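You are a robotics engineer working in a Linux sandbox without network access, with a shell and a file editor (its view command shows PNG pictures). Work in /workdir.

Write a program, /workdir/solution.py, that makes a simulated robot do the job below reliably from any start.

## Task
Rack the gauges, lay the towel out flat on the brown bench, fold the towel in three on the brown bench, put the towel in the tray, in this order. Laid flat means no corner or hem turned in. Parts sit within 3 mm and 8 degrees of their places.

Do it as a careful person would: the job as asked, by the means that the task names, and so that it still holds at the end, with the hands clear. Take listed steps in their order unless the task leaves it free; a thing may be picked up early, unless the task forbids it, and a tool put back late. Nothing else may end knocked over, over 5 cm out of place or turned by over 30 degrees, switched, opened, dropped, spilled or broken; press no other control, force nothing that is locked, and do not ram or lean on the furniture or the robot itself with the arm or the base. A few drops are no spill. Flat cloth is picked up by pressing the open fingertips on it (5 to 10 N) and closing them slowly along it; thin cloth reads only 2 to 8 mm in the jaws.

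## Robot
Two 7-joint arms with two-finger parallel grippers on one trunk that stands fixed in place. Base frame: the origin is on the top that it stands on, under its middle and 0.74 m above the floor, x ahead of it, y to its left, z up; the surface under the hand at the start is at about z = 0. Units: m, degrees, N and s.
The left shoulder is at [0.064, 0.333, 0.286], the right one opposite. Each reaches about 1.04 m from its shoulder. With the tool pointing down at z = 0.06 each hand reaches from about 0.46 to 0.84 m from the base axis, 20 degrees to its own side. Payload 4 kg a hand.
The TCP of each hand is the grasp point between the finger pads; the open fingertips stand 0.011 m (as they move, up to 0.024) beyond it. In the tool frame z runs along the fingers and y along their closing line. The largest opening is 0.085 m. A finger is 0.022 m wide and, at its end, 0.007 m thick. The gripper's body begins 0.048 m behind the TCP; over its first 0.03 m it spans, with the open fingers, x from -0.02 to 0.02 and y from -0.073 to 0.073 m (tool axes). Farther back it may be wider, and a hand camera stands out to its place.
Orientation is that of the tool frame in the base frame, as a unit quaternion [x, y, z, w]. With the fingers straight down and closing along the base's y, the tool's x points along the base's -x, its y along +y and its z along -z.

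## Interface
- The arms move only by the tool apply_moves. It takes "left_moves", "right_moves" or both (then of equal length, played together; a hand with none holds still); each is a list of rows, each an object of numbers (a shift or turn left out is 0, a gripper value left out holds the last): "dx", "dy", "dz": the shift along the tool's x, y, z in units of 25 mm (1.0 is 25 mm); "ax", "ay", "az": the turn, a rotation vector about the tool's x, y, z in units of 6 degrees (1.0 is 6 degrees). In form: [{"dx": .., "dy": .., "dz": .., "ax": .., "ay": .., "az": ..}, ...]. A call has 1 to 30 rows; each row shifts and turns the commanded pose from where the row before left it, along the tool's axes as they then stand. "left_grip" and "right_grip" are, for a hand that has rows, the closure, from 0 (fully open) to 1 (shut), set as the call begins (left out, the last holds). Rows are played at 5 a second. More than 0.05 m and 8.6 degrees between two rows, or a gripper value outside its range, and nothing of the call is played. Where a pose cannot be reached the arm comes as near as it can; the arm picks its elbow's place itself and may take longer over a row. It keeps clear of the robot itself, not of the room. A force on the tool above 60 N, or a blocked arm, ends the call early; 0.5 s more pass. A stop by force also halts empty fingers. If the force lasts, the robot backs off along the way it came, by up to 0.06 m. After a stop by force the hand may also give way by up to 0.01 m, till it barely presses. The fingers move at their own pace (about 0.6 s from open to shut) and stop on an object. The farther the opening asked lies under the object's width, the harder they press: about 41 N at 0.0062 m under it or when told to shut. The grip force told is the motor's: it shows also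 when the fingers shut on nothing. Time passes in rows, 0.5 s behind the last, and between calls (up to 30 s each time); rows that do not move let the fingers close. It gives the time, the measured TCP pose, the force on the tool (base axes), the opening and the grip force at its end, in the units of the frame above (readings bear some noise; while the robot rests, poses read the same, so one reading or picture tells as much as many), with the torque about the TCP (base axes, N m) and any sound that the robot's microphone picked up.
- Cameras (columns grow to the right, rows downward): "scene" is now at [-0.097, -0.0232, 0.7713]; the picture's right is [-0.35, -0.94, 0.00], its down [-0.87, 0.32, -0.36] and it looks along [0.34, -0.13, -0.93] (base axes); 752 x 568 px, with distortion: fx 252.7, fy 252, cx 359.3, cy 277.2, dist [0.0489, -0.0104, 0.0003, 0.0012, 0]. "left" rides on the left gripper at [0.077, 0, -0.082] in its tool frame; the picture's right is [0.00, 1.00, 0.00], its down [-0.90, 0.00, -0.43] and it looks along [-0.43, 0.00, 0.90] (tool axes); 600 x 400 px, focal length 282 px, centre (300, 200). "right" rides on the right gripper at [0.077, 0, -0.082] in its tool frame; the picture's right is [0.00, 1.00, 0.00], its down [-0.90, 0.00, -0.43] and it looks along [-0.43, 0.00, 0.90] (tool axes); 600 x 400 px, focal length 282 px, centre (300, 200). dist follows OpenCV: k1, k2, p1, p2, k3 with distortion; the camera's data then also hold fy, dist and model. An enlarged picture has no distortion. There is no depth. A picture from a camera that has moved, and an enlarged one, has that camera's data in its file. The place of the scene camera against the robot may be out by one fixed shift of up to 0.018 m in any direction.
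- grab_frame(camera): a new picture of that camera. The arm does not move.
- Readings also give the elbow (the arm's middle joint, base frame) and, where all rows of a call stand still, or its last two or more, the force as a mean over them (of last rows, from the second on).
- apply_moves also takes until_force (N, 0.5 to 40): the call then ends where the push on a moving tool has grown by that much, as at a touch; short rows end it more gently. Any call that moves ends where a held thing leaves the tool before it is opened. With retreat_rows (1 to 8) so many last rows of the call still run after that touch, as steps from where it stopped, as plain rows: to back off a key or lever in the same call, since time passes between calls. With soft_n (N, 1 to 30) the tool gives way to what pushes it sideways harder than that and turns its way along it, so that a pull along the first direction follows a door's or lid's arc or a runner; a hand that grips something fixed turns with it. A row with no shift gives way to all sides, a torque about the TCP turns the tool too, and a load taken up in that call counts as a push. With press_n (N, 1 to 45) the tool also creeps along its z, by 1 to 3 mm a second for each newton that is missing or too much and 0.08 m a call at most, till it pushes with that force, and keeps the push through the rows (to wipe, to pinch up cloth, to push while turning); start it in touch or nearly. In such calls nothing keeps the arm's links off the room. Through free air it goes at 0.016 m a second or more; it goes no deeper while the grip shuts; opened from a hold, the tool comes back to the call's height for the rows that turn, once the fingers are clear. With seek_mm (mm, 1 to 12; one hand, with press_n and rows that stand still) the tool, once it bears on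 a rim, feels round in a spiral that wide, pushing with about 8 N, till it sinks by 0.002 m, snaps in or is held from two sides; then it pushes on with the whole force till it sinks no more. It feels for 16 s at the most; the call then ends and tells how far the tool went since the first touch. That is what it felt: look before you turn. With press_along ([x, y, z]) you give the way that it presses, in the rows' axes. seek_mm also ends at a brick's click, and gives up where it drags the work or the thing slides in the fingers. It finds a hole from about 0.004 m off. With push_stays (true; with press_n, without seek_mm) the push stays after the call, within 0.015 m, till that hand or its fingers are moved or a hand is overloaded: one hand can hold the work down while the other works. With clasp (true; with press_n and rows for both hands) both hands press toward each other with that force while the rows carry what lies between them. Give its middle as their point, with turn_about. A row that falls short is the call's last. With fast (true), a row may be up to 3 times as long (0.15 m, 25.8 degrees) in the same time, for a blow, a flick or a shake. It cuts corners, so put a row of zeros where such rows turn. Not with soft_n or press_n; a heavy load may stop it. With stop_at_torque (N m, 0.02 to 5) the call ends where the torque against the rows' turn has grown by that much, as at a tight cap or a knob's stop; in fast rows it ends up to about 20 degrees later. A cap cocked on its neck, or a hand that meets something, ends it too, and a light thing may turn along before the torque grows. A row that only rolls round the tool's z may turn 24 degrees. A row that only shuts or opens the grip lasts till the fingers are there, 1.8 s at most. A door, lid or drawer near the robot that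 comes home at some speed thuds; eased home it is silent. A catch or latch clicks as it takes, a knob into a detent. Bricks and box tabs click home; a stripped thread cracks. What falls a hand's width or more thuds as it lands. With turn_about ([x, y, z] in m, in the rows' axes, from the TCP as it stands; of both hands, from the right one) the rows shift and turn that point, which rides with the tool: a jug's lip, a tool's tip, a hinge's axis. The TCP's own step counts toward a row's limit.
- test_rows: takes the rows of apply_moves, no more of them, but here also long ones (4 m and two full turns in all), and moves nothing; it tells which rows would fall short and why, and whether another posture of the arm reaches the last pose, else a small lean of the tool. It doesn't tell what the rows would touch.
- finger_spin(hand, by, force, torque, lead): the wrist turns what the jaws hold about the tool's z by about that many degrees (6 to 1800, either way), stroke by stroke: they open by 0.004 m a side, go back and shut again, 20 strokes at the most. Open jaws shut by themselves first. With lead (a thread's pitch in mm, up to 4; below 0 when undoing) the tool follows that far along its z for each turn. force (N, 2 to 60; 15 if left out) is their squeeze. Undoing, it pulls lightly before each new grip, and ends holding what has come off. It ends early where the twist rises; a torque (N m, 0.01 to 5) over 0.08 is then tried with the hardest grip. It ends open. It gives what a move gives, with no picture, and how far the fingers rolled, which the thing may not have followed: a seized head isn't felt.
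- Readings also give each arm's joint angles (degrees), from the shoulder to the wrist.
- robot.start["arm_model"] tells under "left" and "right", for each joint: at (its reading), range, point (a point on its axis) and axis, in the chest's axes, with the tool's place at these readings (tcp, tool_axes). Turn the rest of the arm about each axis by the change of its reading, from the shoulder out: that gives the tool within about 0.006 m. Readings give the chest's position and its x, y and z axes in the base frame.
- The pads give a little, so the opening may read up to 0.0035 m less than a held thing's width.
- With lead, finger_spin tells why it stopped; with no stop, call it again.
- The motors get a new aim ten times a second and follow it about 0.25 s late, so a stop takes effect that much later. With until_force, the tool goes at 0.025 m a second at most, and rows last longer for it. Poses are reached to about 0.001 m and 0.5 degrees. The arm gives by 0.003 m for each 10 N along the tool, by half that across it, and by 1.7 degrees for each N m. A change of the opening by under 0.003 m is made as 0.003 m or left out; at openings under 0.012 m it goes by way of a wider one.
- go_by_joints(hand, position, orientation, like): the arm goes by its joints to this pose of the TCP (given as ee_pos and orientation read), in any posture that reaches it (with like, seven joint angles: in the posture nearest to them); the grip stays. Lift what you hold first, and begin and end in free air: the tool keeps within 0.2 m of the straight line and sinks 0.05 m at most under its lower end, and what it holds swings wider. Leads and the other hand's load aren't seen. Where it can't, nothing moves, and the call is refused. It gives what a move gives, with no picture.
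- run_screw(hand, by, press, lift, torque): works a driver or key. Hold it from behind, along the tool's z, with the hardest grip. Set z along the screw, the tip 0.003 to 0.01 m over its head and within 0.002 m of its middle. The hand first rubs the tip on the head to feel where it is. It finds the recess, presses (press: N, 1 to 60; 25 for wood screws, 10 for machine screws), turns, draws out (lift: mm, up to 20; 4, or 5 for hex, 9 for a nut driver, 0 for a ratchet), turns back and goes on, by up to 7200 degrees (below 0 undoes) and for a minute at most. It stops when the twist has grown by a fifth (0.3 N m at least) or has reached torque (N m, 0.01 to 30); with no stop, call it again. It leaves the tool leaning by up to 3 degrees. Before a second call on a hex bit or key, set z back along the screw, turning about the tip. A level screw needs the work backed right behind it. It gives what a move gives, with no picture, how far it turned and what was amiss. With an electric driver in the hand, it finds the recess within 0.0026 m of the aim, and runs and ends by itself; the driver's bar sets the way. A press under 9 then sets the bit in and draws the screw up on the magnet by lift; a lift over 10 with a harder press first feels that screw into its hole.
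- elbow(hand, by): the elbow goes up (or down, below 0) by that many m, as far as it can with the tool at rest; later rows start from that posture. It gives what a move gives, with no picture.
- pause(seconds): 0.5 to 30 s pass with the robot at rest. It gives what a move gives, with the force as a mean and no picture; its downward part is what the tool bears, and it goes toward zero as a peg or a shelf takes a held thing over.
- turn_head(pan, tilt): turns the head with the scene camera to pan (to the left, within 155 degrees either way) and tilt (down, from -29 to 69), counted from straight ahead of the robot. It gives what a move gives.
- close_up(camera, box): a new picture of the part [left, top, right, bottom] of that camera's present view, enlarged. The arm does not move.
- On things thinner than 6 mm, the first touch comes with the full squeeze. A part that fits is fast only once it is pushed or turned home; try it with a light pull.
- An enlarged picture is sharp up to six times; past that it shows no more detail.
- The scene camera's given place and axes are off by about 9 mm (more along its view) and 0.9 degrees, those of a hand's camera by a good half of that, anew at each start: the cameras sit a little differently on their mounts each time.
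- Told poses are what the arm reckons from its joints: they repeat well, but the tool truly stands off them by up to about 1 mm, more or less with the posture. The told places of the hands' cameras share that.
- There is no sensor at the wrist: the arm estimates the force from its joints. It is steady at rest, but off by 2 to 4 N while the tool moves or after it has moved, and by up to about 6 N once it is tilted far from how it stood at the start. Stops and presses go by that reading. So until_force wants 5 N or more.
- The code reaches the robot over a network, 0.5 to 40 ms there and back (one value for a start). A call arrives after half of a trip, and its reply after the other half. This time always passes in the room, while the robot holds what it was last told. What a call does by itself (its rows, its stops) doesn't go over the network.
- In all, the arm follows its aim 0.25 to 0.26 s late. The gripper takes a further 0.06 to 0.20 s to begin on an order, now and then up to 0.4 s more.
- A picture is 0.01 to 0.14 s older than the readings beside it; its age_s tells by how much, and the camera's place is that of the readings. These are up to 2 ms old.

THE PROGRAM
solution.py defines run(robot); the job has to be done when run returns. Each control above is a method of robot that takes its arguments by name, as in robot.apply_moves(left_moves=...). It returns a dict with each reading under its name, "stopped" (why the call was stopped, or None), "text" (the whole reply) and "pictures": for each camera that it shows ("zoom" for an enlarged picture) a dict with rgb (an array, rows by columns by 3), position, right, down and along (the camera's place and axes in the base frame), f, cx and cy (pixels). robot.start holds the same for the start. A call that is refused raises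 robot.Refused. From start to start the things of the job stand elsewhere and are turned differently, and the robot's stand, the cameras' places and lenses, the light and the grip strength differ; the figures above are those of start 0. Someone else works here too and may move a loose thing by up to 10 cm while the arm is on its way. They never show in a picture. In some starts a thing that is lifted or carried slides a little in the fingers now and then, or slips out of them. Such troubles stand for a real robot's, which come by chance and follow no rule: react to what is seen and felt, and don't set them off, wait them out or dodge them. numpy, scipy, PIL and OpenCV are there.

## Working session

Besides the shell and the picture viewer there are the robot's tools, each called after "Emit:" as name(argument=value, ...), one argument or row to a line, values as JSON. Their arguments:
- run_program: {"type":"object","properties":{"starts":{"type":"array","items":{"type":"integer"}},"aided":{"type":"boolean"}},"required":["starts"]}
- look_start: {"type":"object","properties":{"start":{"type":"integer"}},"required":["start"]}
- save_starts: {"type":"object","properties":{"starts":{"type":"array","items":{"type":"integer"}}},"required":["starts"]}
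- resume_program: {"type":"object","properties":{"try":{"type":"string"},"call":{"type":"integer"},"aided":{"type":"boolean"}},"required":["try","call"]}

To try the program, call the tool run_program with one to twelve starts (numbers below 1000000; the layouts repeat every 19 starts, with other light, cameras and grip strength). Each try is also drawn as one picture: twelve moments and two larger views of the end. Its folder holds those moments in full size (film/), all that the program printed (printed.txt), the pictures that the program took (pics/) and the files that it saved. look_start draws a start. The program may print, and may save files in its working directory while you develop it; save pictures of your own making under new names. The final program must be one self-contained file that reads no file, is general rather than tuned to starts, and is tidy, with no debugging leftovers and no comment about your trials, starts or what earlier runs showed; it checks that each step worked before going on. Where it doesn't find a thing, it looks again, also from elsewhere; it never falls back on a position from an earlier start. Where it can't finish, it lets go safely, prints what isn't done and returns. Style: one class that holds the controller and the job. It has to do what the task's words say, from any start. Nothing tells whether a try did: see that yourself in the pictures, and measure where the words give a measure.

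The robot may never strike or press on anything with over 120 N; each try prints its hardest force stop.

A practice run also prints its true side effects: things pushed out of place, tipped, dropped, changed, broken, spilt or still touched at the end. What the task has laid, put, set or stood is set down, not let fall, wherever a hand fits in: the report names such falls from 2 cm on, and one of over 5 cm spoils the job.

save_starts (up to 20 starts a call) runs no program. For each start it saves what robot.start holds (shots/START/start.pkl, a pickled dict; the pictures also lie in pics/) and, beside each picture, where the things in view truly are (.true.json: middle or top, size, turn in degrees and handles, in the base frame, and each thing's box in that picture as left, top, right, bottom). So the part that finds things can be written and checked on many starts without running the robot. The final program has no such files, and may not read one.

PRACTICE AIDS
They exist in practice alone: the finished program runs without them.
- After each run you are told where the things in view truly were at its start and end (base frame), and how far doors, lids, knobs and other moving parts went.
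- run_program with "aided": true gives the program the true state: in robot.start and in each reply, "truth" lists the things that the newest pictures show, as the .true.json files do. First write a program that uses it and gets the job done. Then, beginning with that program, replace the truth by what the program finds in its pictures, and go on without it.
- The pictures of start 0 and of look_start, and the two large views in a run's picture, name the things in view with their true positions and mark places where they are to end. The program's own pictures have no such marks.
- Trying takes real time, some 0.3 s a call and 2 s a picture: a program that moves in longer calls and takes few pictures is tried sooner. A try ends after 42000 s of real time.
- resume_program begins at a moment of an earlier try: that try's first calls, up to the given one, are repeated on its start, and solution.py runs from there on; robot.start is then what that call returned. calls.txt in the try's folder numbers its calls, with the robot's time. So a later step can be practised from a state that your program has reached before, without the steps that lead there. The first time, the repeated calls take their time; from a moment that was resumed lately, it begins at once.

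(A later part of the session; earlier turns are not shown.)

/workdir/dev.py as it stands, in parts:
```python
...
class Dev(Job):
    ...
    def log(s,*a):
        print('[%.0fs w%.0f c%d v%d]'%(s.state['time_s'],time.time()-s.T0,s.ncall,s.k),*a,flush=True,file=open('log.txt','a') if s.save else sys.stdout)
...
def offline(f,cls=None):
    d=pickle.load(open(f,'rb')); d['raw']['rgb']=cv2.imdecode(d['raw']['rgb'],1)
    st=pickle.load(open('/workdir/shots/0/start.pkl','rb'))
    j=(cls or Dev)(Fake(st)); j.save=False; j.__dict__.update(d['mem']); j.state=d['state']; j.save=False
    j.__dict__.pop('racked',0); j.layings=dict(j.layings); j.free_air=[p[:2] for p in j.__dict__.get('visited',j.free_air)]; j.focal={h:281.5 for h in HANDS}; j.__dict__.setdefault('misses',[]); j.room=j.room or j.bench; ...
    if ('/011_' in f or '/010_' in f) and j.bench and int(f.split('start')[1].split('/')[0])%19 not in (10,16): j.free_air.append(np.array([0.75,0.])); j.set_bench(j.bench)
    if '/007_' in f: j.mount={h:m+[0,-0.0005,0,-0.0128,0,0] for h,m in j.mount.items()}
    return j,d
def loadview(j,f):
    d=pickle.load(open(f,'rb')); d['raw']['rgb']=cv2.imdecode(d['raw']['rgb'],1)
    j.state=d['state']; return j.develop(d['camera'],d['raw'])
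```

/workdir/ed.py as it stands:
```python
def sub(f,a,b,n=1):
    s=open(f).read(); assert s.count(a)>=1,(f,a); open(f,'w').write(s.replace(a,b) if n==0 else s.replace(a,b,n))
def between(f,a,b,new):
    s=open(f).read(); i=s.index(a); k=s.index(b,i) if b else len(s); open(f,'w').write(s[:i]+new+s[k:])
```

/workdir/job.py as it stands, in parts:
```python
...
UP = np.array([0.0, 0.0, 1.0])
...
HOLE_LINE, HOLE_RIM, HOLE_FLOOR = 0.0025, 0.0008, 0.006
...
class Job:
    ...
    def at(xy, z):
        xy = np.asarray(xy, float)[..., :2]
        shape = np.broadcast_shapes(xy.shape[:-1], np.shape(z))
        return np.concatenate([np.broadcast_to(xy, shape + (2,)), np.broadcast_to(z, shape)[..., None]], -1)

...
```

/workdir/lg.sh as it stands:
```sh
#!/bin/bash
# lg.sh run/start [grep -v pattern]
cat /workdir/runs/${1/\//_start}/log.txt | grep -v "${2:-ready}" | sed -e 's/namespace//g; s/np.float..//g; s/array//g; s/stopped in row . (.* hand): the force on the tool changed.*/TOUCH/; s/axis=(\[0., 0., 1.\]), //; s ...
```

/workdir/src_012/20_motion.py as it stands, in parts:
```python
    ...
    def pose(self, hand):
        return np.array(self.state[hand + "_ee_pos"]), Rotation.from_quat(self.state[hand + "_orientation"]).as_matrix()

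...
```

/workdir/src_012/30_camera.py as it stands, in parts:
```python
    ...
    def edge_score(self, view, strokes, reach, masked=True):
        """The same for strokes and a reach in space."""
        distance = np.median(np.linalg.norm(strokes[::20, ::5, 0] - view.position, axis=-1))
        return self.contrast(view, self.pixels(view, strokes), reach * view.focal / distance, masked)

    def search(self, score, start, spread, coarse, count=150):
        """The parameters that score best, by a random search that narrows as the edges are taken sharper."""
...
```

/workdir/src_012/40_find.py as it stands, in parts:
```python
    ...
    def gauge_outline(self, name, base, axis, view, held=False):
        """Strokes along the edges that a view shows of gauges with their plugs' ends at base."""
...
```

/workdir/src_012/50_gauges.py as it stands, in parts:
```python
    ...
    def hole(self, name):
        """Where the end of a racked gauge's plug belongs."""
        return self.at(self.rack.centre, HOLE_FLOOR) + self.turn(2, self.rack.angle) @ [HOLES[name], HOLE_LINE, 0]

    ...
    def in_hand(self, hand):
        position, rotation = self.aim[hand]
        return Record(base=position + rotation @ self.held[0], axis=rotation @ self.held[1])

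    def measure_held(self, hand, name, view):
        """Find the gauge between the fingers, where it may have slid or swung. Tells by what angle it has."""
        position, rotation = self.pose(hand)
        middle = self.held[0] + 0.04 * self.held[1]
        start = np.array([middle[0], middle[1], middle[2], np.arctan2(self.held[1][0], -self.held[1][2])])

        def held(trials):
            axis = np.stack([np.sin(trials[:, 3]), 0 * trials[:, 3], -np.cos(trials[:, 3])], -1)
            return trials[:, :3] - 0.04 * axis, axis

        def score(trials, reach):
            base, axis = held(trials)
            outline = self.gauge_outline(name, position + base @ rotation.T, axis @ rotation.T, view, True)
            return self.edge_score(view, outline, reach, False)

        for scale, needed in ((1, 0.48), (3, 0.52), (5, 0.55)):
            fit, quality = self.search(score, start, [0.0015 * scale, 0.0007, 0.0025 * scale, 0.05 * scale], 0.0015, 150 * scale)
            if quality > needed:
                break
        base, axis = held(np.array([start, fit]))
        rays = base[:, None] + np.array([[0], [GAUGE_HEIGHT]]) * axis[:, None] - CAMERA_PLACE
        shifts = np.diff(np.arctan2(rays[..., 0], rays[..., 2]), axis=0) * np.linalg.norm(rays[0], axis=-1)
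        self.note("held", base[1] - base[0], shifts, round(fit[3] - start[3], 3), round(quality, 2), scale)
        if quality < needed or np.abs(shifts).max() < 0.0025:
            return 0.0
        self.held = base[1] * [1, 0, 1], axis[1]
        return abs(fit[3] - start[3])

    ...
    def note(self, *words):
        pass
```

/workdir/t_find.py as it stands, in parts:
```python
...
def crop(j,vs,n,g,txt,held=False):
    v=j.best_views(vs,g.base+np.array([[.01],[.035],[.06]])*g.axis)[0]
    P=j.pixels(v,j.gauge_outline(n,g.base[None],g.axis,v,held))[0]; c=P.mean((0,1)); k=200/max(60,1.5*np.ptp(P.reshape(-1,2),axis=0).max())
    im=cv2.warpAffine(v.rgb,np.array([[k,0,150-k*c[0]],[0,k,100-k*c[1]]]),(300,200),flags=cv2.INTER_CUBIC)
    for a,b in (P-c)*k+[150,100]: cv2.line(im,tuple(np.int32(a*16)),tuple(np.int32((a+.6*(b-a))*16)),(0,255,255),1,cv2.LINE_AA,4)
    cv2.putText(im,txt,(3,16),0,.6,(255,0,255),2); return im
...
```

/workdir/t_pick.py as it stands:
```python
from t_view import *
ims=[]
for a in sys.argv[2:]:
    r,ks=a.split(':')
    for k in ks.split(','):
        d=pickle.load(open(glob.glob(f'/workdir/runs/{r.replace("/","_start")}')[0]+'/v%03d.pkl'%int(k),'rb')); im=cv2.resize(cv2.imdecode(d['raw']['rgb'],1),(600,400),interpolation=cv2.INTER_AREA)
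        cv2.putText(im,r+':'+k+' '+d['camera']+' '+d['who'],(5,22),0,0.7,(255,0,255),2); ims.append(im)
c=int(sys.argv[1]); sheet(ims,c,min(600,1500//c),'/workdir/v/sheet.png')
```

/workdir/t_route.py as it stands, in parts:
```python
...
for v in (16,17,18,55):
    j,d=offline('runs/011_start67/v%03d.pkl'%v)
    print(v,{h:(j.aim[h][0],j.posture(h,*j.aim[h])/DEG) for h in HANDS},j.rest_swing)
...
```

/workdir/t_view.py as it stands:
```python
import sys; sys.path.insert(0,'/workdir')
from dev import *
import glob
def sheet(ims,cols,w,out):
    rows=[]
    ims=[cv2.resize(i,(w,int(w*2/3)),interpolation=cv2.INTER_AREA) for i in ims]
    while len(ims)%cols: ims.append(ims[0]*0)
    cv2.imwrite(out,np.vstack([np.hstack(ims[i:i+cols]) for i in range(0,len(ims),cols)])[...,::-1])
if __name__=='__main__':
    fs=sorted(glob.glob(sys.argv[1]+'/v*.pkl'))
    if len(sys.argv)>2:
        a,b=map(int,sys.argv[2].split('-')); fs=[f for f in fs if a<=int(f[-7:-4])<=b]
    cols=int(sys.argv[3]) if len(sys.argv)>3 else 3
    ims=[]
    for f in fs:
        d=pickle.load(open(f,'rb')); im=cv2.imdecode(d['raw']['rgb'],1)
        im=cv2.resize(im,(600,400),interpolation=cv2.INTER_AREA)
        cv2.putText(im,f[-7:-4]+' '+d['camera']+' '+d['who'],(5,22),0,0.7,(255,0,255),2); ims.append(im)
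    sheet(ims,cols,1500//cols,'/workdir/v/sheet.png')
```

View /workdir/v/sheet.png

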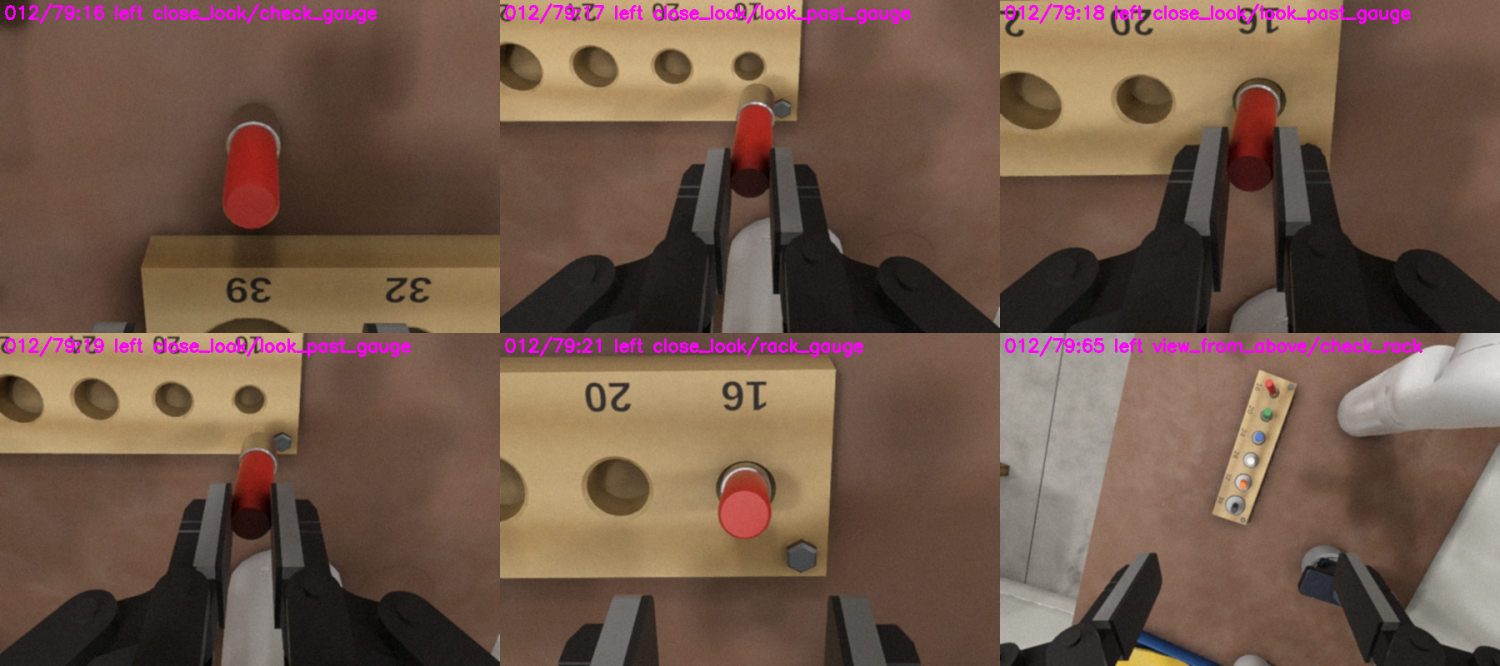

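```bash
cd /workdir && python3 - <<'E'
import re,glob,collections
S=collections.defaultdict(list); H=[]
for f in sorted(glob.glob('runs/01[012]_*/log.txt')):
    L=open(f).read().split('\n'); done=False
    for i,l in enumerate(L):
        if 'gauges done' in l: done=True
        m=re.search(r'v(\d+)\] racked\? (\w+) .* (\S+)$',l)
        if m and not done: S[m[2]].append((float(m[3]),f[5:8]+'/'+f[14:16]+':'+m[1]))
        m=re.search(r'v(\d+)\] held .*\]\] (\S+) (\S+) (\d)$',l)
        if m and (int(m[4])>1): H.append((f[5:8]+'/'+f[14:16]+':'+m[1],float(m[2]),float(m[3]),int(m[4])))
for k,v in S.items(): v.sort(); print(k,len(v),v[:5],v[len(v)//2][0])
print(len(H)); print(H)
E
cat t_held.py | head -30
```

```text
black 36 [(0.27, '011/69:36'), (0.41, '010/48:32'), (0.43, '010/49:36'), (0.44, '012/90:47'), (0.45, '012/87:38')] 0.59
orange 36 [(0.48, '011/61:35'), (0.5, '011/57:20'), (0.52, '010/48:38'), (0.52, '012/93:39'), (0.53, '010/38:24')] 0.57
white 36 [(0.16, '010/41:90'), (0.44, '012/92:30'), (0.45, '011/60:36'), (0.46, '011/64:24'), (0.46, '012/82:30')] 0.52
blue 34 [(0.47, '012/82:34'), (0.5, '010/40:24'), (0.5, '011/57:28'), (0.5, '012/78:27'), (0.51, '010/38:32')] 0.54
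green 35 [(0.43, '011/64:32'), (0.45, '011/57:32'), (0.45, '012/82:38'), (0.46, '011/62:16'), (0.46, '012/89:18')] 0.49
red 36 [(0.21, '011/67:16'), (0.21, '012/86:18'), (0.23, '012/79:21'), (0.36, '010/48:16'), (0.37, '012/93:18')] 0.46
58
[('010/41:35', 0.001, 0.48, 5), ('010/41:36', 0.72, 0.22, 5), ('010/41:37', 0.626, 0.28, 5), ('010/41:38', 0.554, 0.23, 5), ('010/41:39', 0.77, 0.26, 5), ('010/41:40', 0.96, 0.21, 5), ('010/41:41', 0.591, 0.28, 5), ('010/41:42', 0.563, 0.26, 5), ('010/41:43', 0.588, 0.28, 5), ('010/41:44', 0.562, 0.27, 5), ('010/41:45', 0.593, 0.3, 5), ('010/41:50', -0.31, 0.37, 5), ('010/41:51', -0.132, 0.41, 5), ('010/41:52', -0.298, 0.4, 5), ('010/41:53', -0.274, 0.4, 5), ('010/41:54', -0.508, 0.54, 3), ('010/41:55', 1.127, 0.23, 5), ('010/41:56', -0.567, 0.54, 3), ('010/41:57', -0.383, 0.53, 5), ('010/41:58', -0.682, 0.44, 5), ('010/41:59', -0.694, 0.43, 5), ('010/41:60', -0.532, 0.28, 5), ('010/41:83', 0.335, 0.23, 5), ('010/41:89', -0.222, 0.36, 5), ('010/42:29', -0.009, 0.54, 3), ('010/44:40', -0.021, 0.41, 5), ('010/46:27', -0.008, 0.45, 5), ('010/46:31', -0.074, 0.56, 3), ('010/48:27', -0.027, 0.55, 3), ('010/54:22', -0.006, 0.6, 3), ('011/58:23', 0.482, 0.44, 5), ('011/59:20', 0.317, 0.52, 5), ('011/60:15', -0.101, 0.6, 3), ('011/61:51', -0.001, 0.41, 5), ('011/69:19', -0.085, 0.56, 3), ('011/69:27', -0.015, 0.5, 5), ('011/72:19', 0.555, 0.48, 5), ('011/72:20', 0.519, 0.46, 5), ('011/72:24', 0.479, 0.45, 5), ('012/79:17', 0.422, 0.5, 5), ('012/79:18', 0.305, 0.47, 5), ('012/79:19', 0.445, 0.46, 5), ('012/79:20', 0.312, 0.55, 3), ('012/79:25', 0.293, 0.46, 5), ('012/86:32', 0.245, 0.38, 5), ('012/86:35', -0.087, 0.5, 5), ('012/86:39', -0.117, 0.35, 5), ('012/86:47', 0.022, 0.39, 5), ('012/89:22', 0.302, 0.52, 5), ('012/89:30', -0.015, 0.54, 3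), ('012/90:34', -0.037, 0.52, 3), ('012/91:40', 0.013, 0.45, 5), ('012/91:54', -0.002, 0.39, 5), ('012/92:21', 0.167, 0.43, 5), ('012/93:26', -0.02, 0.51, 5), ('012/93:34', 0.118, 0.42, 5), ('012/94:25', 0.401, 0.47, 5), ('012/94:29', -0.139, 0.39, 5)]
from dev import *
import glob
from t_view import sheet
from t_find import crop
ims=[]
TR={0:(0.235+0.0,-0.6528,90),3:(0.235,-0.3028,90),16:(0.215,0.2033,270),10:(-0.0130,-0.2735,45)}
for s in (0,3,10,16):
  for f in sorted(glob.glob(f'runs/008_start{s}/v*.pkl')):
    d=pickle.load(open(f,'rb'))
    if 'sight_hole' not in d['who']: continue
    j,d=offline(f); v=loadview(j,f); h=v.camera; P,R=j.pose(h)
    n=min([n for n in GAUGES if n not in j.racked],key=lambda n:np.linalg.norm(j.hole(n)[:2]-j.in_hand(h).base[:2]))
    mid=j.held[0]+0.04*j.held[1]
    def held(t):
        ax=np.stack([np.sin(t[:,2]),0*t[:,2],-np.cos(t[:,2])],-1); return P+(np.stack([t[:,0],t[:,3],t[:,1]],-1)-0.04*ax)@R.T, ax@R.T
    st=[mid[0],mid[2],np.arctan2(j.held[1][0],-j.held[1][2]),0]
    fit,sc=j.search(lambda t,r:j.edge_score(v,j.gauge_outline(n,*held(t),v,True),r,False),st,[.002,.003,.04,.0007],0.0015,250)
    b,a=held(fit[None]); g=Record(base=b[0],axis=a[0]); b0=held(np.array([st]))[0][0]
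    out=j.rack_outline()-[HOLES[n],HOLE_LINE,0]
    hf,hs=j.fit_outline([v],lambda t:j.laid(out,t),[*j.hole(n)[:2],j.rack.angle],[.003,.003,.01],0.002)
    true=np.array(TR[s][:2])+(HOLES[n]-HOLES['red'])*j.unit(TR[s][2]*DEG)
    Rh=j.attitude(j.bearing(R[:,0]))
    print(s,f[-7:-4],h[0],n[:3],'held d',((g.base-b0)@Rh*1000).round(1),round((fit[2]-st[2])/DEG,1),round(sc,2),'hole',(j.at(hf[:2]-true,0.)@Rh*1000).round(1)[:2],round(hs,2))
    ims.append(crop(j,[Record(**{**vars(v),'free':v.free*0+1})],n,g,f'{s} {f[-7:-4]} {sc:.2f}',True))
sheet(ims[:24],6,250,'v/sheet2.png')
```

```bash
cd /workdir && cat t_find.py | sed -n '/def crop/,/return/p'; cat t_view.py | head -20; python3 t_pick.py 4 011/67:15,16 012/86:17,18 011/69:35,36 010/41:89,90; cp v/sheet.png v/sheet2.png; for s in 011/67:16 012/86:18 011/69:36; do W=150 ./lg.sh ${s%:*} | grep -B6 "v${s#*:}\] racked" | grep -v "seen\|take\|plan"; done
```

```text
def crop(j,vs,n,g,txt,held=False):
    v=j.best_views(vs,g.base+np.array([[.01],[.035],[.06]])*g.axis)[0]
    P=j.pixels(v,j.gauge_outline(n,g.base[None],g.axis,v,held))[0]; c=P.mean((0,1)); k=200/max(60,1.5*np.ptp(P.reshape(-1,2),axis=0).max())
    im=cv2.warpAffine(v.rgb,np.array([[k,0,150-k*c[0]],[0,k,100-k*c[1]]]),(300,200),flags=cv2.INTER_CUBIC)
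    for a,b in (P-c)*k+[150,100]: cv2.line(im,tuple(np.int32(a*16)),tuple(np.int32((a+.6*(b-a))*16)),(0,255,255),1,cv2.LINE_AA,4)
    cv2.putText(im,txt,(3,16),0,.6,(255,0,255),2); return im
import sys; sys.path.insert(0,'/workdir')
from dev import *
import glob
def sheet(ims,cols,w,out):
    rows=[]
    ims=[cv2.resize(i,(w,int(w*2/3)),interpolation=cv2.INTER_AREA) for i in ims]
    while len(ims)%cols: ims.append(ims[0]*0)
    cv2.imwrite(out,np.vstack([np.hstack(ims[i:i+cols]) for i in range(0,len(ims),cols)])[...,::-1])
if __name__=='__main__':
    fs=sorted(glob.glob(sys.argv[1]+'/v*.pkl'))
    if len(sys.argv)>2:
        a,b=map(int,sys.argv[2].split('-')); fs=[f for f in fs if a<=int(f[-7:-4])<=b]
    cols=int(sys.argv[3]) if len(sys.argv)>3 else 3
    ims=[]
    for f in fs:
        d=pickle.load(open(f,'rb')); im=cv2.imdecode(d['raw']['rgb'],1)
        im=cv2.resize(im,(600,400),interpolation=cv2.INTER_AREA)
        cv2.putText(im,f[-7:-4]+' '+d['camera']+' '+d['who'],(5,22),0,0.7,(255,0,255),2); ims.append(im)
    sheet(ims,cols,1500//cols,'/workdir/v/sheet.png')
[73s c31 v14] gripped 0.013 [-0.2 0.4 -0.2] 36.3
[82s c35 v15] held [-0.003 0.000 0.001] [[-0.002 -0.001]] 0.02 0.55 1
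[82s c35 v15] hole [-0.002 -0.000] 0.53
[85s c37 v15] down [-0.000 -0.000 0.000] [ 0.3 -2.9 2. ] TOUCH
[87s c40 v16] racked? red [-0.004 0.003 0. ] 0.21
[83s c36 v16] gripped 0.013 [0.5 1.4 0.1] 39.0
[94s c41 v17] held [ 0.000 -0.000 -0.000] [[0.000 0.000]] -0.057 0.61 1
[94s c41 v17] hole [-0.001 0.000] 0.53
[97s c43 v17] down [ 0.000 -0.000 0.000] [0.8 0.9 0.2] TOUCH
[99s c46 v18] racked? red [-0.005 0.003 0. ] 0.21
[197s c120 v34] gripped 0.013 [1. 2.9 0.3] 43.8
[202s c123 v35] held [ 0.001 -0.001 -0.000] [[ 0.001 -0.000]] -0.036 0.52 1
[202s c123 v35] hole [-0.000 -0.000] 0.42
[205s c125 v35] down [-0.000 -0.000 -0.000] [0.8 0.7 0.2] TOUCH
[207s c128 v36] racked? black [-0.000 0.000 0. ] 0.27
```

View /workdir/v/sheet2.png

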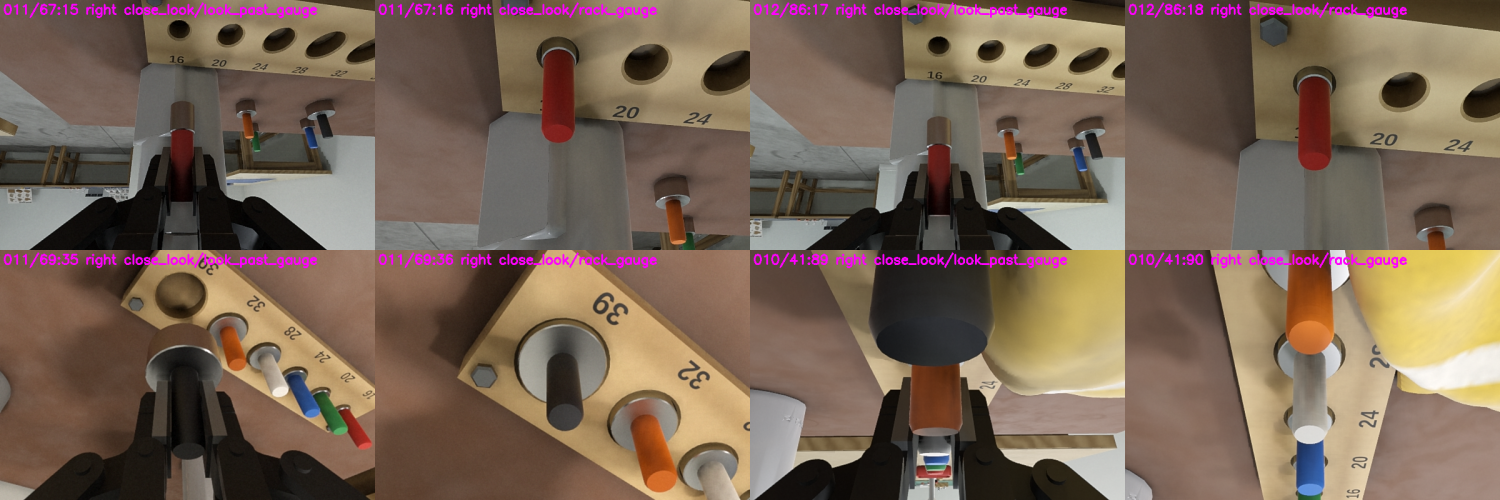

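```bash
cd /workdir && cat > t_held2.py <<'E'
from dev import *
import glob,re
from t_view import sheet
from t_find import crop
cases=sys.argv[2:]
ims=[]
for a in cases:
    r,k=a.split(':'); D=f'runs/{r.replace("/","_start")}'
    name=None
    for l in open(D+'/log.txt'):
        m=re.match(r'\[\d+s w\d+ c\d+ v(\d+)\] take (\w+)',l)
        if m and int(m[1])<int(k): name=m[2]
    f=D+'/v%03d.pkl'%int(k); j,d=offline(f); v=loadview(j,f); h=v.camera; j.aim[h]=j.pose(h)
    out=[]; j.note=lambda *w: out.append(w)
    t=time.time(); res=j.measure_held(h,name,v); t=time.time()-t
    print(a,name,round(res,2),*out[-1][1:],round(t,1))
    g=j.in_hand(h)
    ims.append(crop(j,[Record(**{**vars(v),'free':v.free*0+1})],name,g,f'{a} {res:.2f}',True))
sheet(ims,int(sys.argv[1]),250,'v/sheet.png')
E
python3 - <<'E'
from ed import *
sub('src/50_gauges.py','''        for scale, needed in ((1, 0.48), (3, 0.52), (5, 0.55)):
            fit, quality = self.search(score, start, [0.0015 * scale, 0.0007, 0.0025 * scale, 0.05 * scale], 0.0015, 150 * scale)
            if quality > needed:
                break
''','''        fit, quality = start, 0.0
        for scale in (1, 3, 5):
            trial = self.search(score, start, [0.0015 * scale, 0.0007, 0.0025 * scale, 0.05 * scale], 0.0015, 150 * scale)
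            self.note("try", scale, round(trial[1], 2), round(trial[0][3] - start[3], 2))
            if trial[1] > quality + 0.05:
                fit, quality = trial
            if quality > 0.52:
                break
''')
sub('src/50_gauges.py','if quality < needed or np.abs(shifts).max() < 0.0025:','if quality < 0.36 or np.abs(shifts).max() < 0.0025:')
E
./build.sh; sed -i 's/print(a,name,round(res,2),\*out\[-1\]\[1:\],round(t,1))/print(a,name,round(res,2),[o[2:] for o in out[:-1]],out[-1][1].round(3),round(t,1))/' t_held2.py;  python3 t_held2.py 6 010/44:40 010/46:27 011/58:23 011/59:20 011/60:15 011/61:51 011/69:19 011/72:19 011/72:20 011/72:24 012/79:17 012/79:18 012/79:25 012/86:32 012/86:35 012/86:39 012/86:47 012/89:22 012/91:40 012/91:54 012/92:21 012/93:34 012/94:25 012/94:29 | sed 's/np.float..//g; s/[()]//g'
```

```text
010/44:40 green 0.0 [0.43, 0.0, 0.43, 0.01, 0.4, 0.07] [-0.002 -0.     0.004] 0.3
010/46:27 white 0.0 [0.45, -0.01, 0.45, -0.01, 0.39, -0.03] [ 0.001  0.001 -0.001] 0.3
011/58:23 blue 0.0 [0.43, -0.03, 0.42, 0.48, 0.44, 0.49] [-0.003 -0.     0.004] 0.3
011/59:20 red 0.32 [0.44, 0.05, 0.5, 0.32, 0.48, 0.3] [-0.01   0.001  0.   ] 0.3
011/60:15 red 0.0 [0.42, 0.05, 0.6, -0.1] [-0.006  0.     0.012] 0.1
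011/61:51 blue 0.0 [0.42, -0.0, 0.42, -0.0, 0.41, -0.0] [-0.001  0.001 -0.   ] 0.3
011/69:19 green 0.0 [0.52, -0.03] [-0.004 -0.     0.004] 0.0
011/72:19 green 0.0 [0.47, -0.01, 0.48, -0.02, 0.48, 0.56] [-0.003 -0.     0.001] 0.3
011/72:20 green 0.0 [0.36, 0.04, 0.44, -0.03, 0.46, 0.52] [-0.003 -0.001  0.001] 0.3
011/72:24 blue 0.0 [0.45, -0.02, 0.47, -0.03, 0.44, 0.51] [-0.003 -0.001  0.002] 0.3
012/79:17 red 0.4 [0.27, -0.09, 0.46, -0.03, 0.51, 0.4] [-0.019  0.002  0.045] 0.2
012/79:18 red 0.31 [0.3, -0.02, 0.47, 0.31, 0.48, 0.35] [0.003 0.001 0.001] 0.2
012/79:25 green 0.0 [0.5, -0.02, 0.46, 0.29, 0.46, 0.29] [-0.    -0.001  0.001] 0.2
012/86:32 blue 0.25 [0.33, 0.12, 0.38, 0.25, 0.38, 0.24] [-0.004 -0.     0.014] 0.2
012/86:35 blue 0.0 [0.48, -0.05, 0.5, -0.09, 0.5, -0.09] [-0.001 -0.    -0.   ] 0.2
012/86:39 white 0.15 [0.21, -0.0, 0.29, -0.02, 0.36, -0.15] [-0.026  0.001  0.049] 0.2
012/86:47 orange 0.0 [0.38, -0.04, 0.41, -0.02, 0.39, 0.02] [-0.003  0.001  0.005] 0.2
012/89:22 red 0.3 [0.46, 0.01, 0.51, 0.3, 0.53, 0.3] [-0.016  0.001  0.011] 0.2
012/91:40 white 0.0 [0.45, 0.02, 0.45, 0.01, 0.45, 0.01] [-0.002  0.     0.002] 0.3
012/91:54 orange 0.0 [0.35, -0.03, 0.38, -0.02, 0.4, 0.0] [-0.001 -0.     0.003] 0.3
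012/92:21 orange 0.22 [0.38, 0.19, 0.43, 0.22, 0.44, 0.22] [ 0.002 -0.    -0.016] 0.3
012/93:34 white 0.0 [0.42, -0.01, 0.48, -0.01, 0.36, 0.22] [-0.001 -0.     0.001] 0.3
012/94:25 blue 0.0 [0.47, -0.03, 0.47, -0.03, 0.47, 0.4] [-0.002 -0.001  0.004] 0.3
012/94:29 white 0.0 [0.44, -0.01, 0.45, -0.03, 0.43, -0.06] [-0.001 -0.001  0.001] 0.3
```

View /workdir/v/sheet.png

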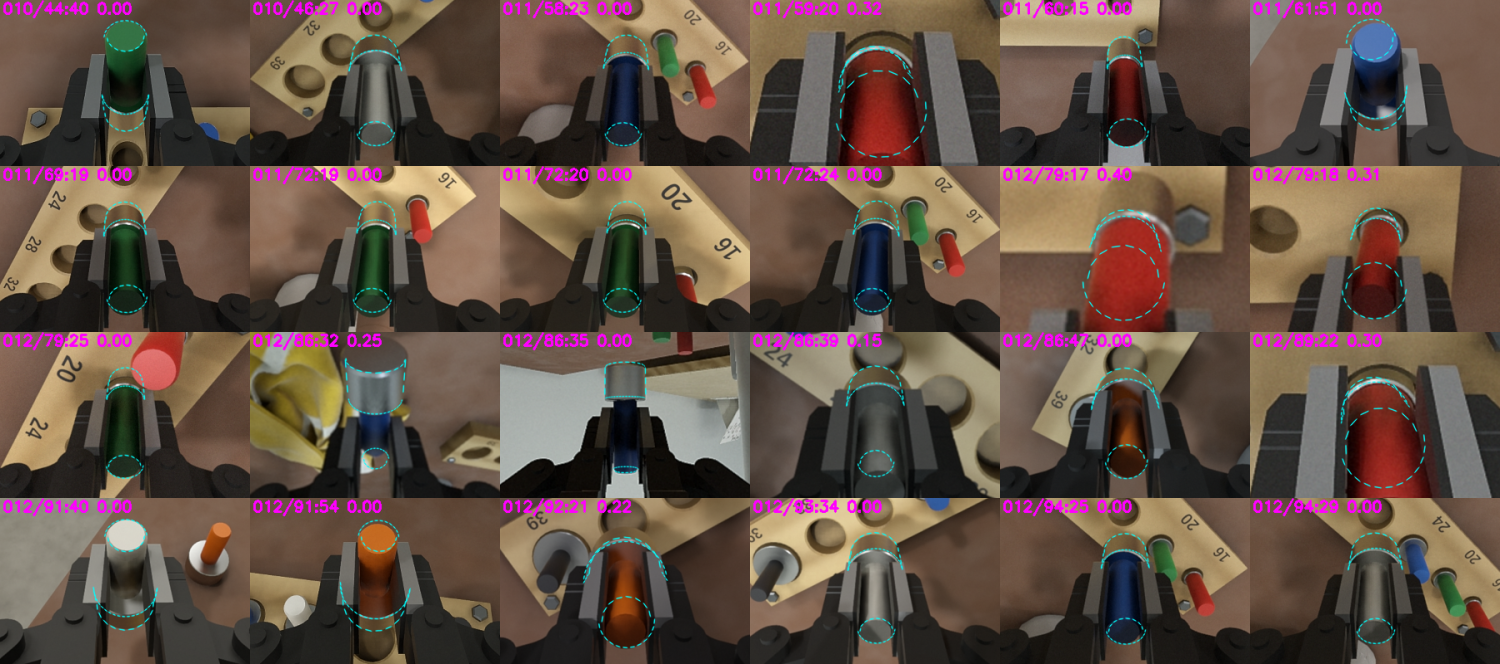

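```bash
cd /workdir && python3 - <<'E'
import re,glob
n=0
for f in sorted(glob.glob('runs/01[012]_*/log.txt')):
    if '010_start41' in f: continue
    L=[re.sub(r'\s+',' ',re.sub(r'np.float\d\d|[()\[\]]','',l)) for l in open(f)]
    held=None
    for i,l in enumerate(L):
        t=l.split()
        if len(t)<6: continue
        if t[4]=='plan': name=t[5]; fin='final=True' in l
        if t[4]=='held': held=t; 
        if t[4]=='down':
            n+=1
            if abs(float(t[7]))>0.0025 or max(abs(float(held[8])),abs(float(held[9])))>0.0025 and float(held[11])>0.47:
                sk=[x.split()[5:8] for x in L[i+1:i+4] if ' seek ' in x]
                mm=lambda v:[round(1000*float(x)) for x in v]
                print(f[5:8]+'/'+f[14:16],t[3],name,fin,'held',mm(held[5:8]),mm(held[8:10]),held[10:],'down',mm(t[5:8]),'seek',[mm(s) for s in sk])
print(n)
E
```

```text
010/42 v28 white True held [0, 0, 0] [0, -2] ['-0.052', '0.52', '1'] down [0, 0, 13] seek [[0, 2, 0]]
010/43 v35 black True held [-2, 1, 1] [-1, -2] ['-0.034', '0.57', '1'] down [0, 1, 13] seek [[0, 2, 0]]
010/54 v21 orange True held [-1, 0, 1] [-1, -1] ['-0.027', '0.65', '1'] down [0, -1, 13] seek [[-2, 1, -5]]
011/59 v15 green True held [-2, 0, -1] [-3, -2] ['0.028', '0.52', '1'] down [0, 0, 2] seek []
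011/59 v19 red True held [-3, 0, 3] [-1, -1] ['-0.016', '0.58', '1'] down [0, 0, 13] seek [[1, 2, 0]]
011/62 v42 black True held [-2, 1, 2] [-1, -1] ['-0.011', '0.53', '1'] down [0, 1, 14] seek [[-1, 1, 0]]
011/67 v31 blue True held [-2, 0, 1] [-1, 0] ['-0.005', '0.6', '1'] down [0, 1, 13] seek [[0, 3, 1]]
011/72 v19 green True held [-17, -1, 0] [-14, 17] ['0.555', '0.48', '5'] down [0, 0, 12] seek [[-2, 1, 0]]
011/72 v28 black True held [-3, 0, -1] [-3, -2] ['0.01', '0.49', '1'] down [0, 0, 0] seek []
011/73 v19 orange True held [-1, 0, -2] [-2, -2] ['0.008', '0.65', '1'] down [1, -1, 13] seek [[0, 0, 0]]
012/78 v17 red True held [-1, 1, 1] [0, -1] ['-0.017', '0.59', '1'] down [0, 0, 14] seek [[1, 1, 0]]
012/79 v17 red True held [-18, 2, 42] [5, 30] ['0.422', '0.5', '5'] down [0, -1, 26] seek [[2, 4, 24]]
012/79 v19 red True held [-23, 2, 40] [1, 28] ['0.445', '0.46', '5'] down [8, -2, 32] seek [[9, 0, 24]]
012/79 v24 green True held [-4, 0, 1] [-3, -2] ['0.005', '0.53', '1'] down [-1, 1, 14] seek [[-1, 3, -1]]
012/79 v37 blue True held [-2, -1, 6] [1, 2] ['-0.009', '0.61', '1'] down [0, 0, 4] seek []
012/86 v21 green True held [-3, -1, 1] [-2, 0] ['0.025', '0.58', '1'] down [0, 1, 13] seek [[1, 2, 0]]
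012/86 v32 blue False held [-4, 0, 14] [1, -6] ['0.245', '0.38', '5'] down [0, -1, -4] seek []
012/87 v17 red True held [-3, 0, 0] [-3, -1] ['0.05', '0.54', '1'] down [-1, 0, 1] seek []
012/87 v29 white True held [1, 0, 3] [2, 2] ['-0.02', '0.62', '1'] down [0, 0, 3] seek []
012/89 v21 red True held [-3, 1, 5] [0, 0] ['-0.027', '0.61', '1'] down [-1, 0, 14] seek [[0, 2, 0]]
012/90 v26 red True held [1, 1, -3] [-2, -3] ['-0.038', '0.48', '1'] down [0, -1, -1] seek []
012/92 v25 red True held [-2, 0, 2] [-1, -1] ['-0.016', '0.59', '1'] down [0, 0, -6] seek []
012/93 v21 green True held [-2, 0, 4] [0, 1] ['-0.021', '0.62', '1'] down [0, 0, 13] seek [[-1, 2, 0]]
213
```

```bash
cd /workdir && cat > t_seat.py <<'E'
from dev import *
import glob,re
R=[]
for D in sorted(glob.glob('runs/01[012]_*')):
    done=False
    for l in open(D+'/log.txt'):
        if 'gauges done' in l: break
        m=re.search(r'v(\d+)\] racked\? (\w+)',l)
        if not m: continue
        f=D+'/v%03d.pkl'%int(m[1]); j,d=offline(f); v=loadview(j,f); n=m[2]
        def sc(t,r): return j.edge_score(v,j.gauge_outline(n,j.at(t,HOLE_FLOOR),UP,v,False),r,False)
        fit,q=j.search(sc,j.hole(n)[:2],[0.002]*2,0.0015,80)
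        R.append((round(q,2),D[5:8]+'/'+D[14:]+':'+m[1],n,round(1000*np.linalg.norm(fit-j.hole(n)[:2]),1)))
R.sort(); print(len(R),[(float(a),b,c,float(d)) for a,b,c,d in R[:10]],R[len(R)//2][0],sorted(float(r[3]) for r in R)[-8:])
E
python3 t_seat.py
```

```text
213 [(0.3, '012/79:21', 'red', 7.3), (0.36, '012/93:18', 'red', 1.9), (0.4, '010/41:90', 'white', 0.8), (0.41, '011/57:36', 'red', 1.5), (0.41, '012/82:42', 'red', 0.9), (0.42, '011/60:16', 'red', 0.9), (0.42, '012/87:18', 'red', 0.6), (0.42, '012/90:27', 'red', 0.7), (0.43, '011/58:20', 'red', 0.2), (0.43, '012/91:18', 'red', 0.8)] 0.53 [1.6, 1.6, 1.6, 1.6, 1.8, 1.9, 1.9, 7.3]
```

```bash
cd /workdir && for s in 86 91 78; do echo == $s; W=260 ./lg.sh 012/$s | grep -B1 -A1 "refused" | grep -v "^--" | cut -c1-230| head -12; done; grep -h refused runs/012_start86/calls.txt | head -3; W=260 ./lg.sh 012/87 | grep -B2 -A2 '!!'
```

```text
== 86
[211s c92 v31] gripped 0.013 [-0.5 -0.6 -0.9] 39.4
[247s c94 v31] !! refused go_by_joints it found no way there; nothing moved ('left', ([-0.144, 0.195, 0.734 ]), (0.081), (0.078), 'travel', 'put_gauge')
[247s c94 v31] !! refused go_by_joints it found no way there; nothing moved ('left', ([-0.089, 0.253 , 0.502]), (0.032), (0.078), 'travel', 'put_gauge')
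[247s c94 v31] !! refused go_by_joints it found no way there; nothing moved ('left', ([0.08 , 0.082, 0.545]), (0.047), (0.078), 'travel', 'put_gauge')
[247s c94 v31] !! refused go_by_joints it found no way there; nothing moved ('left', ([-0.131, 0.197, 0.589]), (0.053), (0.078), 'travel', 'put_gauge')
[255s c96 v32] held [-0.004 -0.000 0.013] [[ 0.000 -0.006]] 0.245 0.38 5
== 91
[208s c122 v39] gripped 0.014 [-1.8 -0.1 -0.6] 42.4
[210s c123 v39] !! refused go_by_joints it found no way there; nothing moved ('right', ([-0.093, 0.116, 0.14 ]), (0.027), (0.093), 'travel', 'put_gauge')
[210s c123 v39] !! refused go_by_joints it found no way there; nothing moved ('right', ([-0.093, 0.116, 0.14 ]), (0.027), (0.093), 'travel', 'put_gauge')
[210s c123 v39] !! refused go_by_joints it found no way there; nothing moved ('right', ([-0.093, 0.116, 0.14 ]), (0.027), (0.093), 'travel', 'put_gauge')
[210s c123 v39] !! refused go_by_joints it found no way there; nothing moved ('right', ([-0.093, 0.116, 0.14 ]), (0.027), (0.093), 'travel', 'put_gauge')
[219s c126 v40] held [-0.001 0.000 0.001] [[-0.000 0.000]] 0.013 0.45 5
== 78
[377s c188 v48] fold [0.296 0.276] 0.8 [('right', 0), ('left', 0)]
[387s c191 v48] !! refused go_by_joints it found no way there; nothing moved ('right', ([0.236, 0.372, 0.14 ]), (0.011), (0.051), 'travel', 'reach')
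[396s c194 v48] !! refused go_by_joints it found no way there; nothing moved ('right', ([ 0.230, -0.354, 0.379]), (0.024), (0.093), 'travel', 'reach')
[401s c197 v49] towel [0.307 0.219] 75 [0.301 0.286] 0.67 1
[401s c197 v49] fold [0.298 0.276] 1.2 [('right', 0), ('left', 0)]
[411s c200 v49] !! refused go_by_joints it found no way there; nothing moved ('right', ([0.238, 0.373, 0.14 ]), (0.011), (0.093), 'travel', 'reach')
[424s c204 v49] !! refused go_by_joints it found no way there; nothing moved ('right', ([0.238, 0.373, 0.14 ]), (0.011), (0.042), 'travel', 'reach')
[433s c208 v50] towel [0.307 0.219] 75 [0.300 0.286] 0.669 1
[433s c208 v50] fold [0.298 0.276] 1.2 [('right', 0), ('left', 0)]
[444s c211 v50] !! refused go_by_joints it found no way there; nothing moved ('right', ([0.238, 0.373, 0.14 ]), (0.011), (0.057), 'travel', 'reach')
[458s c215 v50] !! refused go_by_joints it found no way there; nothing moved ('right', ([0.238, 0.373, 0.14 ]), (0.011), (0.044), 'travel', 'reach')
[468s c219 v51] towel [0.307 0.220] 74 [0.301 0.285] 0.669 1
[222s c134 v41] pinched [(0.007, 22.4), (0.004, 37.8)]
[233s c136 v41] elbow off left 0.138 [-63.3, 32.1, -75.7, 51.4, 15.9, 101.8, 2.9]
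[233s c136 v41] !! stopped in row 14 (left hand): the arm was blocked (arm near the other arm)
[233s c136 v41] taut [([-0.8, -1.5, 0.8]), ([0. , 0.3, 1.6])] stopped in row 14 (left hand): the arm was blocked (arm near the other arm)
[234s c137 v41] elbow off left 0.138 [-64.1, 31.7, -76.0, 52.0, 15.5, 101.7, 3.0]
--
[282s c162 v45] laid [(0.004, ([-1.4, 2.5, 1.4])), (0.004, ([-0.7, -1.8, 0.8]))] [([0.569, 0.295, 0.332 ]), ([0.563, 0.028, 0.336])]
[286s c163 v45] elbow off left 0.108 [-54.1, 43.2, -27.9, 144.8, -29.9, 13.4, -29.7]
[286s c163 v45] !! None ['left hand out of reach, approached as far as the arm can: row 14 (row 14: joint 4 at its end (1 is at the shoulder); short by 0.009 m and 0.0 degrees)']
[286s c163 v45] laid [(0.004, ([-0.5, 0.9, 4.5])), (0.004, ([3.1, 1.8, 7.2]))] [([0.258, 0.307, 0.031]), ([0.253, 0.028, 0.029])]
[289s c164 v45] elbow off left 0.11 [-54.6, 43.5, -28.4, 145.1, -30.2, 12.6, -29.2]
```

```bash
cd /workdir && ./tw.sh 012/78 012/79 012/86 012/87 012/89 012/90 012/91 012/92 012/93 012/94 | tr -d '\n' | sed 's/==/\n==/g; s/  */ /g' | cut -c1-1500
```

```text
== 012/78 0.0 Gok@218 c131 v40 a0.32 T0.32 4.7:0.0e l315 P4 c148 v42 a0.50 T0.5 2.3:0.44e r270l90 P9/4 c167 v45 a0.97 T0.99 flat?434/276/10/7/31 FLAT fold P4/4 car4/4 c188 v48 a0.66 T0.7 fold2?296/276/6/3/1000 fold !ref 0.011 0.051 travel reach !ref 0.024 0.093 travel reach c197 v49 a0.67 T0.7 fold !ref 0.011 0.093 travel reach !ref 0.011 0.042 travel reach c208 v50 a0.66 T0.7 fold !ref 0.011 0.057 travel reach !ref 0.011 0.044 travel reach c219 v51 a0.66 T0.7 fold1?298/276/5/3/1000 c221 v52 a0.68 T0.7 0.6:0.28e l90r68 P4/6 c245 v56 a0.97 T0.99 flat?431/278/12/9/21 FLAT fold P4/4 car4/4 c266 v59 a0.66 T0.69 fold2?294/278/14/6/1000 fold P4/4 car4/4 c287 v62 a0.36 T0.37 fold1?157/282/9/4/1005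 slid3 stow P8/7 car8/8 !ref 0.093 0.011 travel rest c325 v69 a0.31 T0.33 STOWED?-19/289/148/315 Gok@714 slid3 done@741 w3159
== 012/79 0.04 !stopped in row !stopped in row Gok@242 c140 v43 a0.40 T0.4 3.2:0.28p l90r0 P4/4 sp261 c166 v47 a0.98 T1.0 flat?435/277/8/6/-7 0.3:0.44e l68r270 P4/6 c188 v51 a0.97 T1.0 flat?438/275/1/8/8 FLAT fold P5/4 car5/4 c210 v54 a0.64 T0.66 fold2?289/275/23/6/1000 fold P7/4 car7/4 c232 v57 a0.33 T0.35 fold1?148/281/7/4/1000 slid3 stow P11/6 car10/7 c269 v64 a0.33 T0.34 STOWED?-21/285/157/336 Gok@553 slid3 done@593 w2595
== 012/86 0.0 !joints stopped left !stopped in row !stopped in row !ref 0.081 0.078 travel put_gauge !ref 0.032 0.078 travel put_gauge !ref 0.047 0.078 travel put_gauge !ref 0.053 0.078 travel put_gauge Gok@365 c170 v49 a0.31 T0.31 4.6:0.28p l270r248 P9/4 sp392 c193 v52 a0.98 T0.98 flat?438/278/10/7/19 FLAT fold P6/6 car6/6 c214 v55 a0.67 T0.69 fold2?295/280/18/8/1007 fold P4/4 car4/4 c233 v58 a0.36 T0.37 fold1?159/285/7/4/1000 stow P9/9 car9/9 c260 v63 a0.34 T0.36 STOWED?-20/293/154/342 Gok@615 done@621 w2985
== 012/87 0.04 Gok@180 c123 v39 a0.31 T0.31 4.0:0.28p r0l90 P7/4 !stopped in row sp358 raised raised c150 v43 a0.84 T0.85 2.4:0.44e l90r270 P4/4 !None left hand c172 v47 a0.84 T0.85 0.5:0.44e r270l90 P6/4 c192 v50 a0.97 T0.99 flat?434/276/10/8/27 0.2:0.44e l90r270 P4/4 c214 v54 a0.98 T0.99 flat?439/276/4/6/16 FLAT fold P4/6 car4/6 c234 v57 a0.66 T0.68 fold2?292/279/9/5/1000 fold P6/6 car6/6 c255 v60 a0.35 T0.36 fold1?156/284/3/6/999 slid3 stow P13/9 car13/9 c293 v67 a0.33 T0.35 STOWED?-26/289/154/335 Gok@575 slid3 done@605 w2966
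== 012/89 0.04 !stopped in row Gok@193 c127 v40 a0.30 T0.28 4.5:0.44p l90r270 sight?3/-22/4 P4/0 c146 v43 a0.31 T0.3 4.7:0.28p l90r68 P4/8 sp269 c171 v46 a0.88 T0.88 0.5:0.44e r270l90 P4/4 c191 v49 a0.96 T0.98 flat?433/275/10/11/39 FLAT fold P4/5 car4/5 c213 v52 a0.65 T0.68 fold2?290/278/18/5/1000 fold P4/7 car4/7 c235 v55 a0.35 T0.36 fold1?152/287/4/6/1000 slid3 stow P8/10 car8/10 c273 v62 a0.33 T0.33 STOWED?-24/296/146/333 Gok@520 slid3 done@550 w2630
== 012/90 0.0 !joints stopped left Gok@278 c155 v48 a0.30 T0.3 4.2:0.44p l68r90 P4/6 sp427 c178 v51 a0.53 T0.53 3.5:0.28p r180l270 P6/4 sp532 c201 v54 a0.53 T0.53 3.5:0.44p r270l90 P0/6 c220 v57 a0.53 T0.53 3.5:0.28p r292l90 P0/4 c239 v60 a0.54 T0.55 3.9:0.44e l292r248 P8/0 c258 v63 a0.55 T0.55 5.1:0.44p r270l270 P4/3 sp440 c281 v66 a0.90 T0.91 1.1:0.44e r270l90 P4/4 c301 v69 a0.83 T0.84 0.7:0.28e r0l90 P5/4 c323 v72 a0.99 T1.0 flat?438/278/5/6/32 FLAT fold P4/4 car4/4 c343 v75 a0.67 T0.7 fold2?298/278/9/5/1000 fold P4/4 car3/4 c363 v78 a0.36 T0.36 fold1?156/284/9/5/1000 slid3 stow P9/10 car8/10 c401 v85 a0.33 T0.35 STOWED?-25/289/154/337 Gok@838 slid3 done@867 w4300
== 012/91 0.04 !joints stopped right !ref 0.027 0.093 travel put_gauge !ref 0.027 0.093 travel put_gauge !ref 0.027 0.093 travel put_gauge !ref 0.027 0.093 travel put_gauge !joints stopped left Gok@327 c190 v57 a0.31 T0.32 4.9:0.0e l315 P6 c206 v59 a0.48 T0.48 3.5:0.52p r90l90 P8/4 sp532 c230 v63 a0.58 T0.59 4.0:0.52p r90l270 P5/4 sp532 c255 v67 a0.57 T0.58 4.9:0.0e l315 P6 c271 v69 a0.51 T0.52 3.6:0.52p r90l90 P4/4 sp532 c297 v73 a0.58 T0.6 1.8:0.28e l270r90 P4/6 c322 v77 a0.95 T0.98 flat?432/273/21/7/22 FLAT fold P4/6 car4/6 c346 v81 a0.66 T0.69 fold2?296/276/5/4/1000 fold P6/4 car6/4 c366 v84 a0.36 T0.37 fold1?158/284/5/5/999 stow P10 car8 c386 v88 a0.32 T0.33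 STOWED?-21/278/161/323 Gok@870 done@876 w4190
== 012/92 0.0 !stopped in row !stopped in row Gok@226 c144 v43 a0.29 T0.29 4.3:0.28p r112l292 P8/7 sp260 c168 v46 a0.76 T0.77 0.8:0.28e r180l270 P4/5 c192 v50 a0.98 T0.99 flat?436/278/11/4/38 FLAT fold P4/6 car4/6 c212 v53 a0.66 T0.68 fold2?295/279/5/4/1000 fold P4/4 car4/4 c232 v56 a0.36 T0.38 fold1?158/287/10/5/1000 slid3 stow P12/10 car10/9 c268 v63 a0.32 T0.33 STOWED?-26/294/144/325 Gok@553 slid3 done@584 w2883
== 012/93 0.04 Gok@229 c133 v41 a0.32 T0.33 5.5:0.0e l45 P4 c149 v43 a0.47 T0.46 4.8:0.0e l315 P4 c164 v45 a0.58 T0.58 4.5:0.52p r90l90 P5/5 sp532 c190 v49 a0.59 T0.61 1.5:0.28e l270r292 P4/3 c215 v53 a0.96 T0.98 flat?431/277/41/12/6 0.4:0.44e l90r180 P4/4 c239 v57 a0.98 T1.0 flat?438/278/10/7/17 0.1:0.44e r90l90 P4/4 c263 v61 a0.89 T0.89 3.7:0.52p r270l90 P4/5 sp532 c290 v65 a0.52 T0.54 2.3:0.28e l270r90 P4/4 c315 v69 a0.96 T0.98 flat?432/274/18/9/14 FLAT fold P5/5 car5/4 c339 v73 a0.63 T0.66 fold2?285/274/30/7/1000 fold P5/4 car5/4 c359 v76 a0.33 T0.35 fold1?146/285/7/5/1000 stow P11 car11 c379 v80 a0.32 T0.33 STOWED?-13/288/151/320 Gok@925 done@932 w4317
== 012/94 0.0 Gok@184 c125 v39 a0.29 T0.29 4.5:0.28p l90r248 P8/9 sp279 c150 v42 a0.75 T0.75 2.3:0.44e r270l90 P5/5 c170 v45 a0.96 T0.97 flat?431/277/15/21/7 0.6:0.44e l90r270 P4/5 c192 v49 a0.97 T0.98 flat?435/277/9/9/12 FLAT fold P4/5 car4/5 c213 v52 a0.66 T0.68 fold2?293/279/18/5/999 fold P7/4 car6/4 c233 v55 a0.35 T0.37 fold1?155/284/10/7/999 slid3 stow P9/8 car8/9 c271 v62 a0.34 T0.35 STOWED?-22/290/160/346 Gok@537 slid3 done@566 w2848
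```

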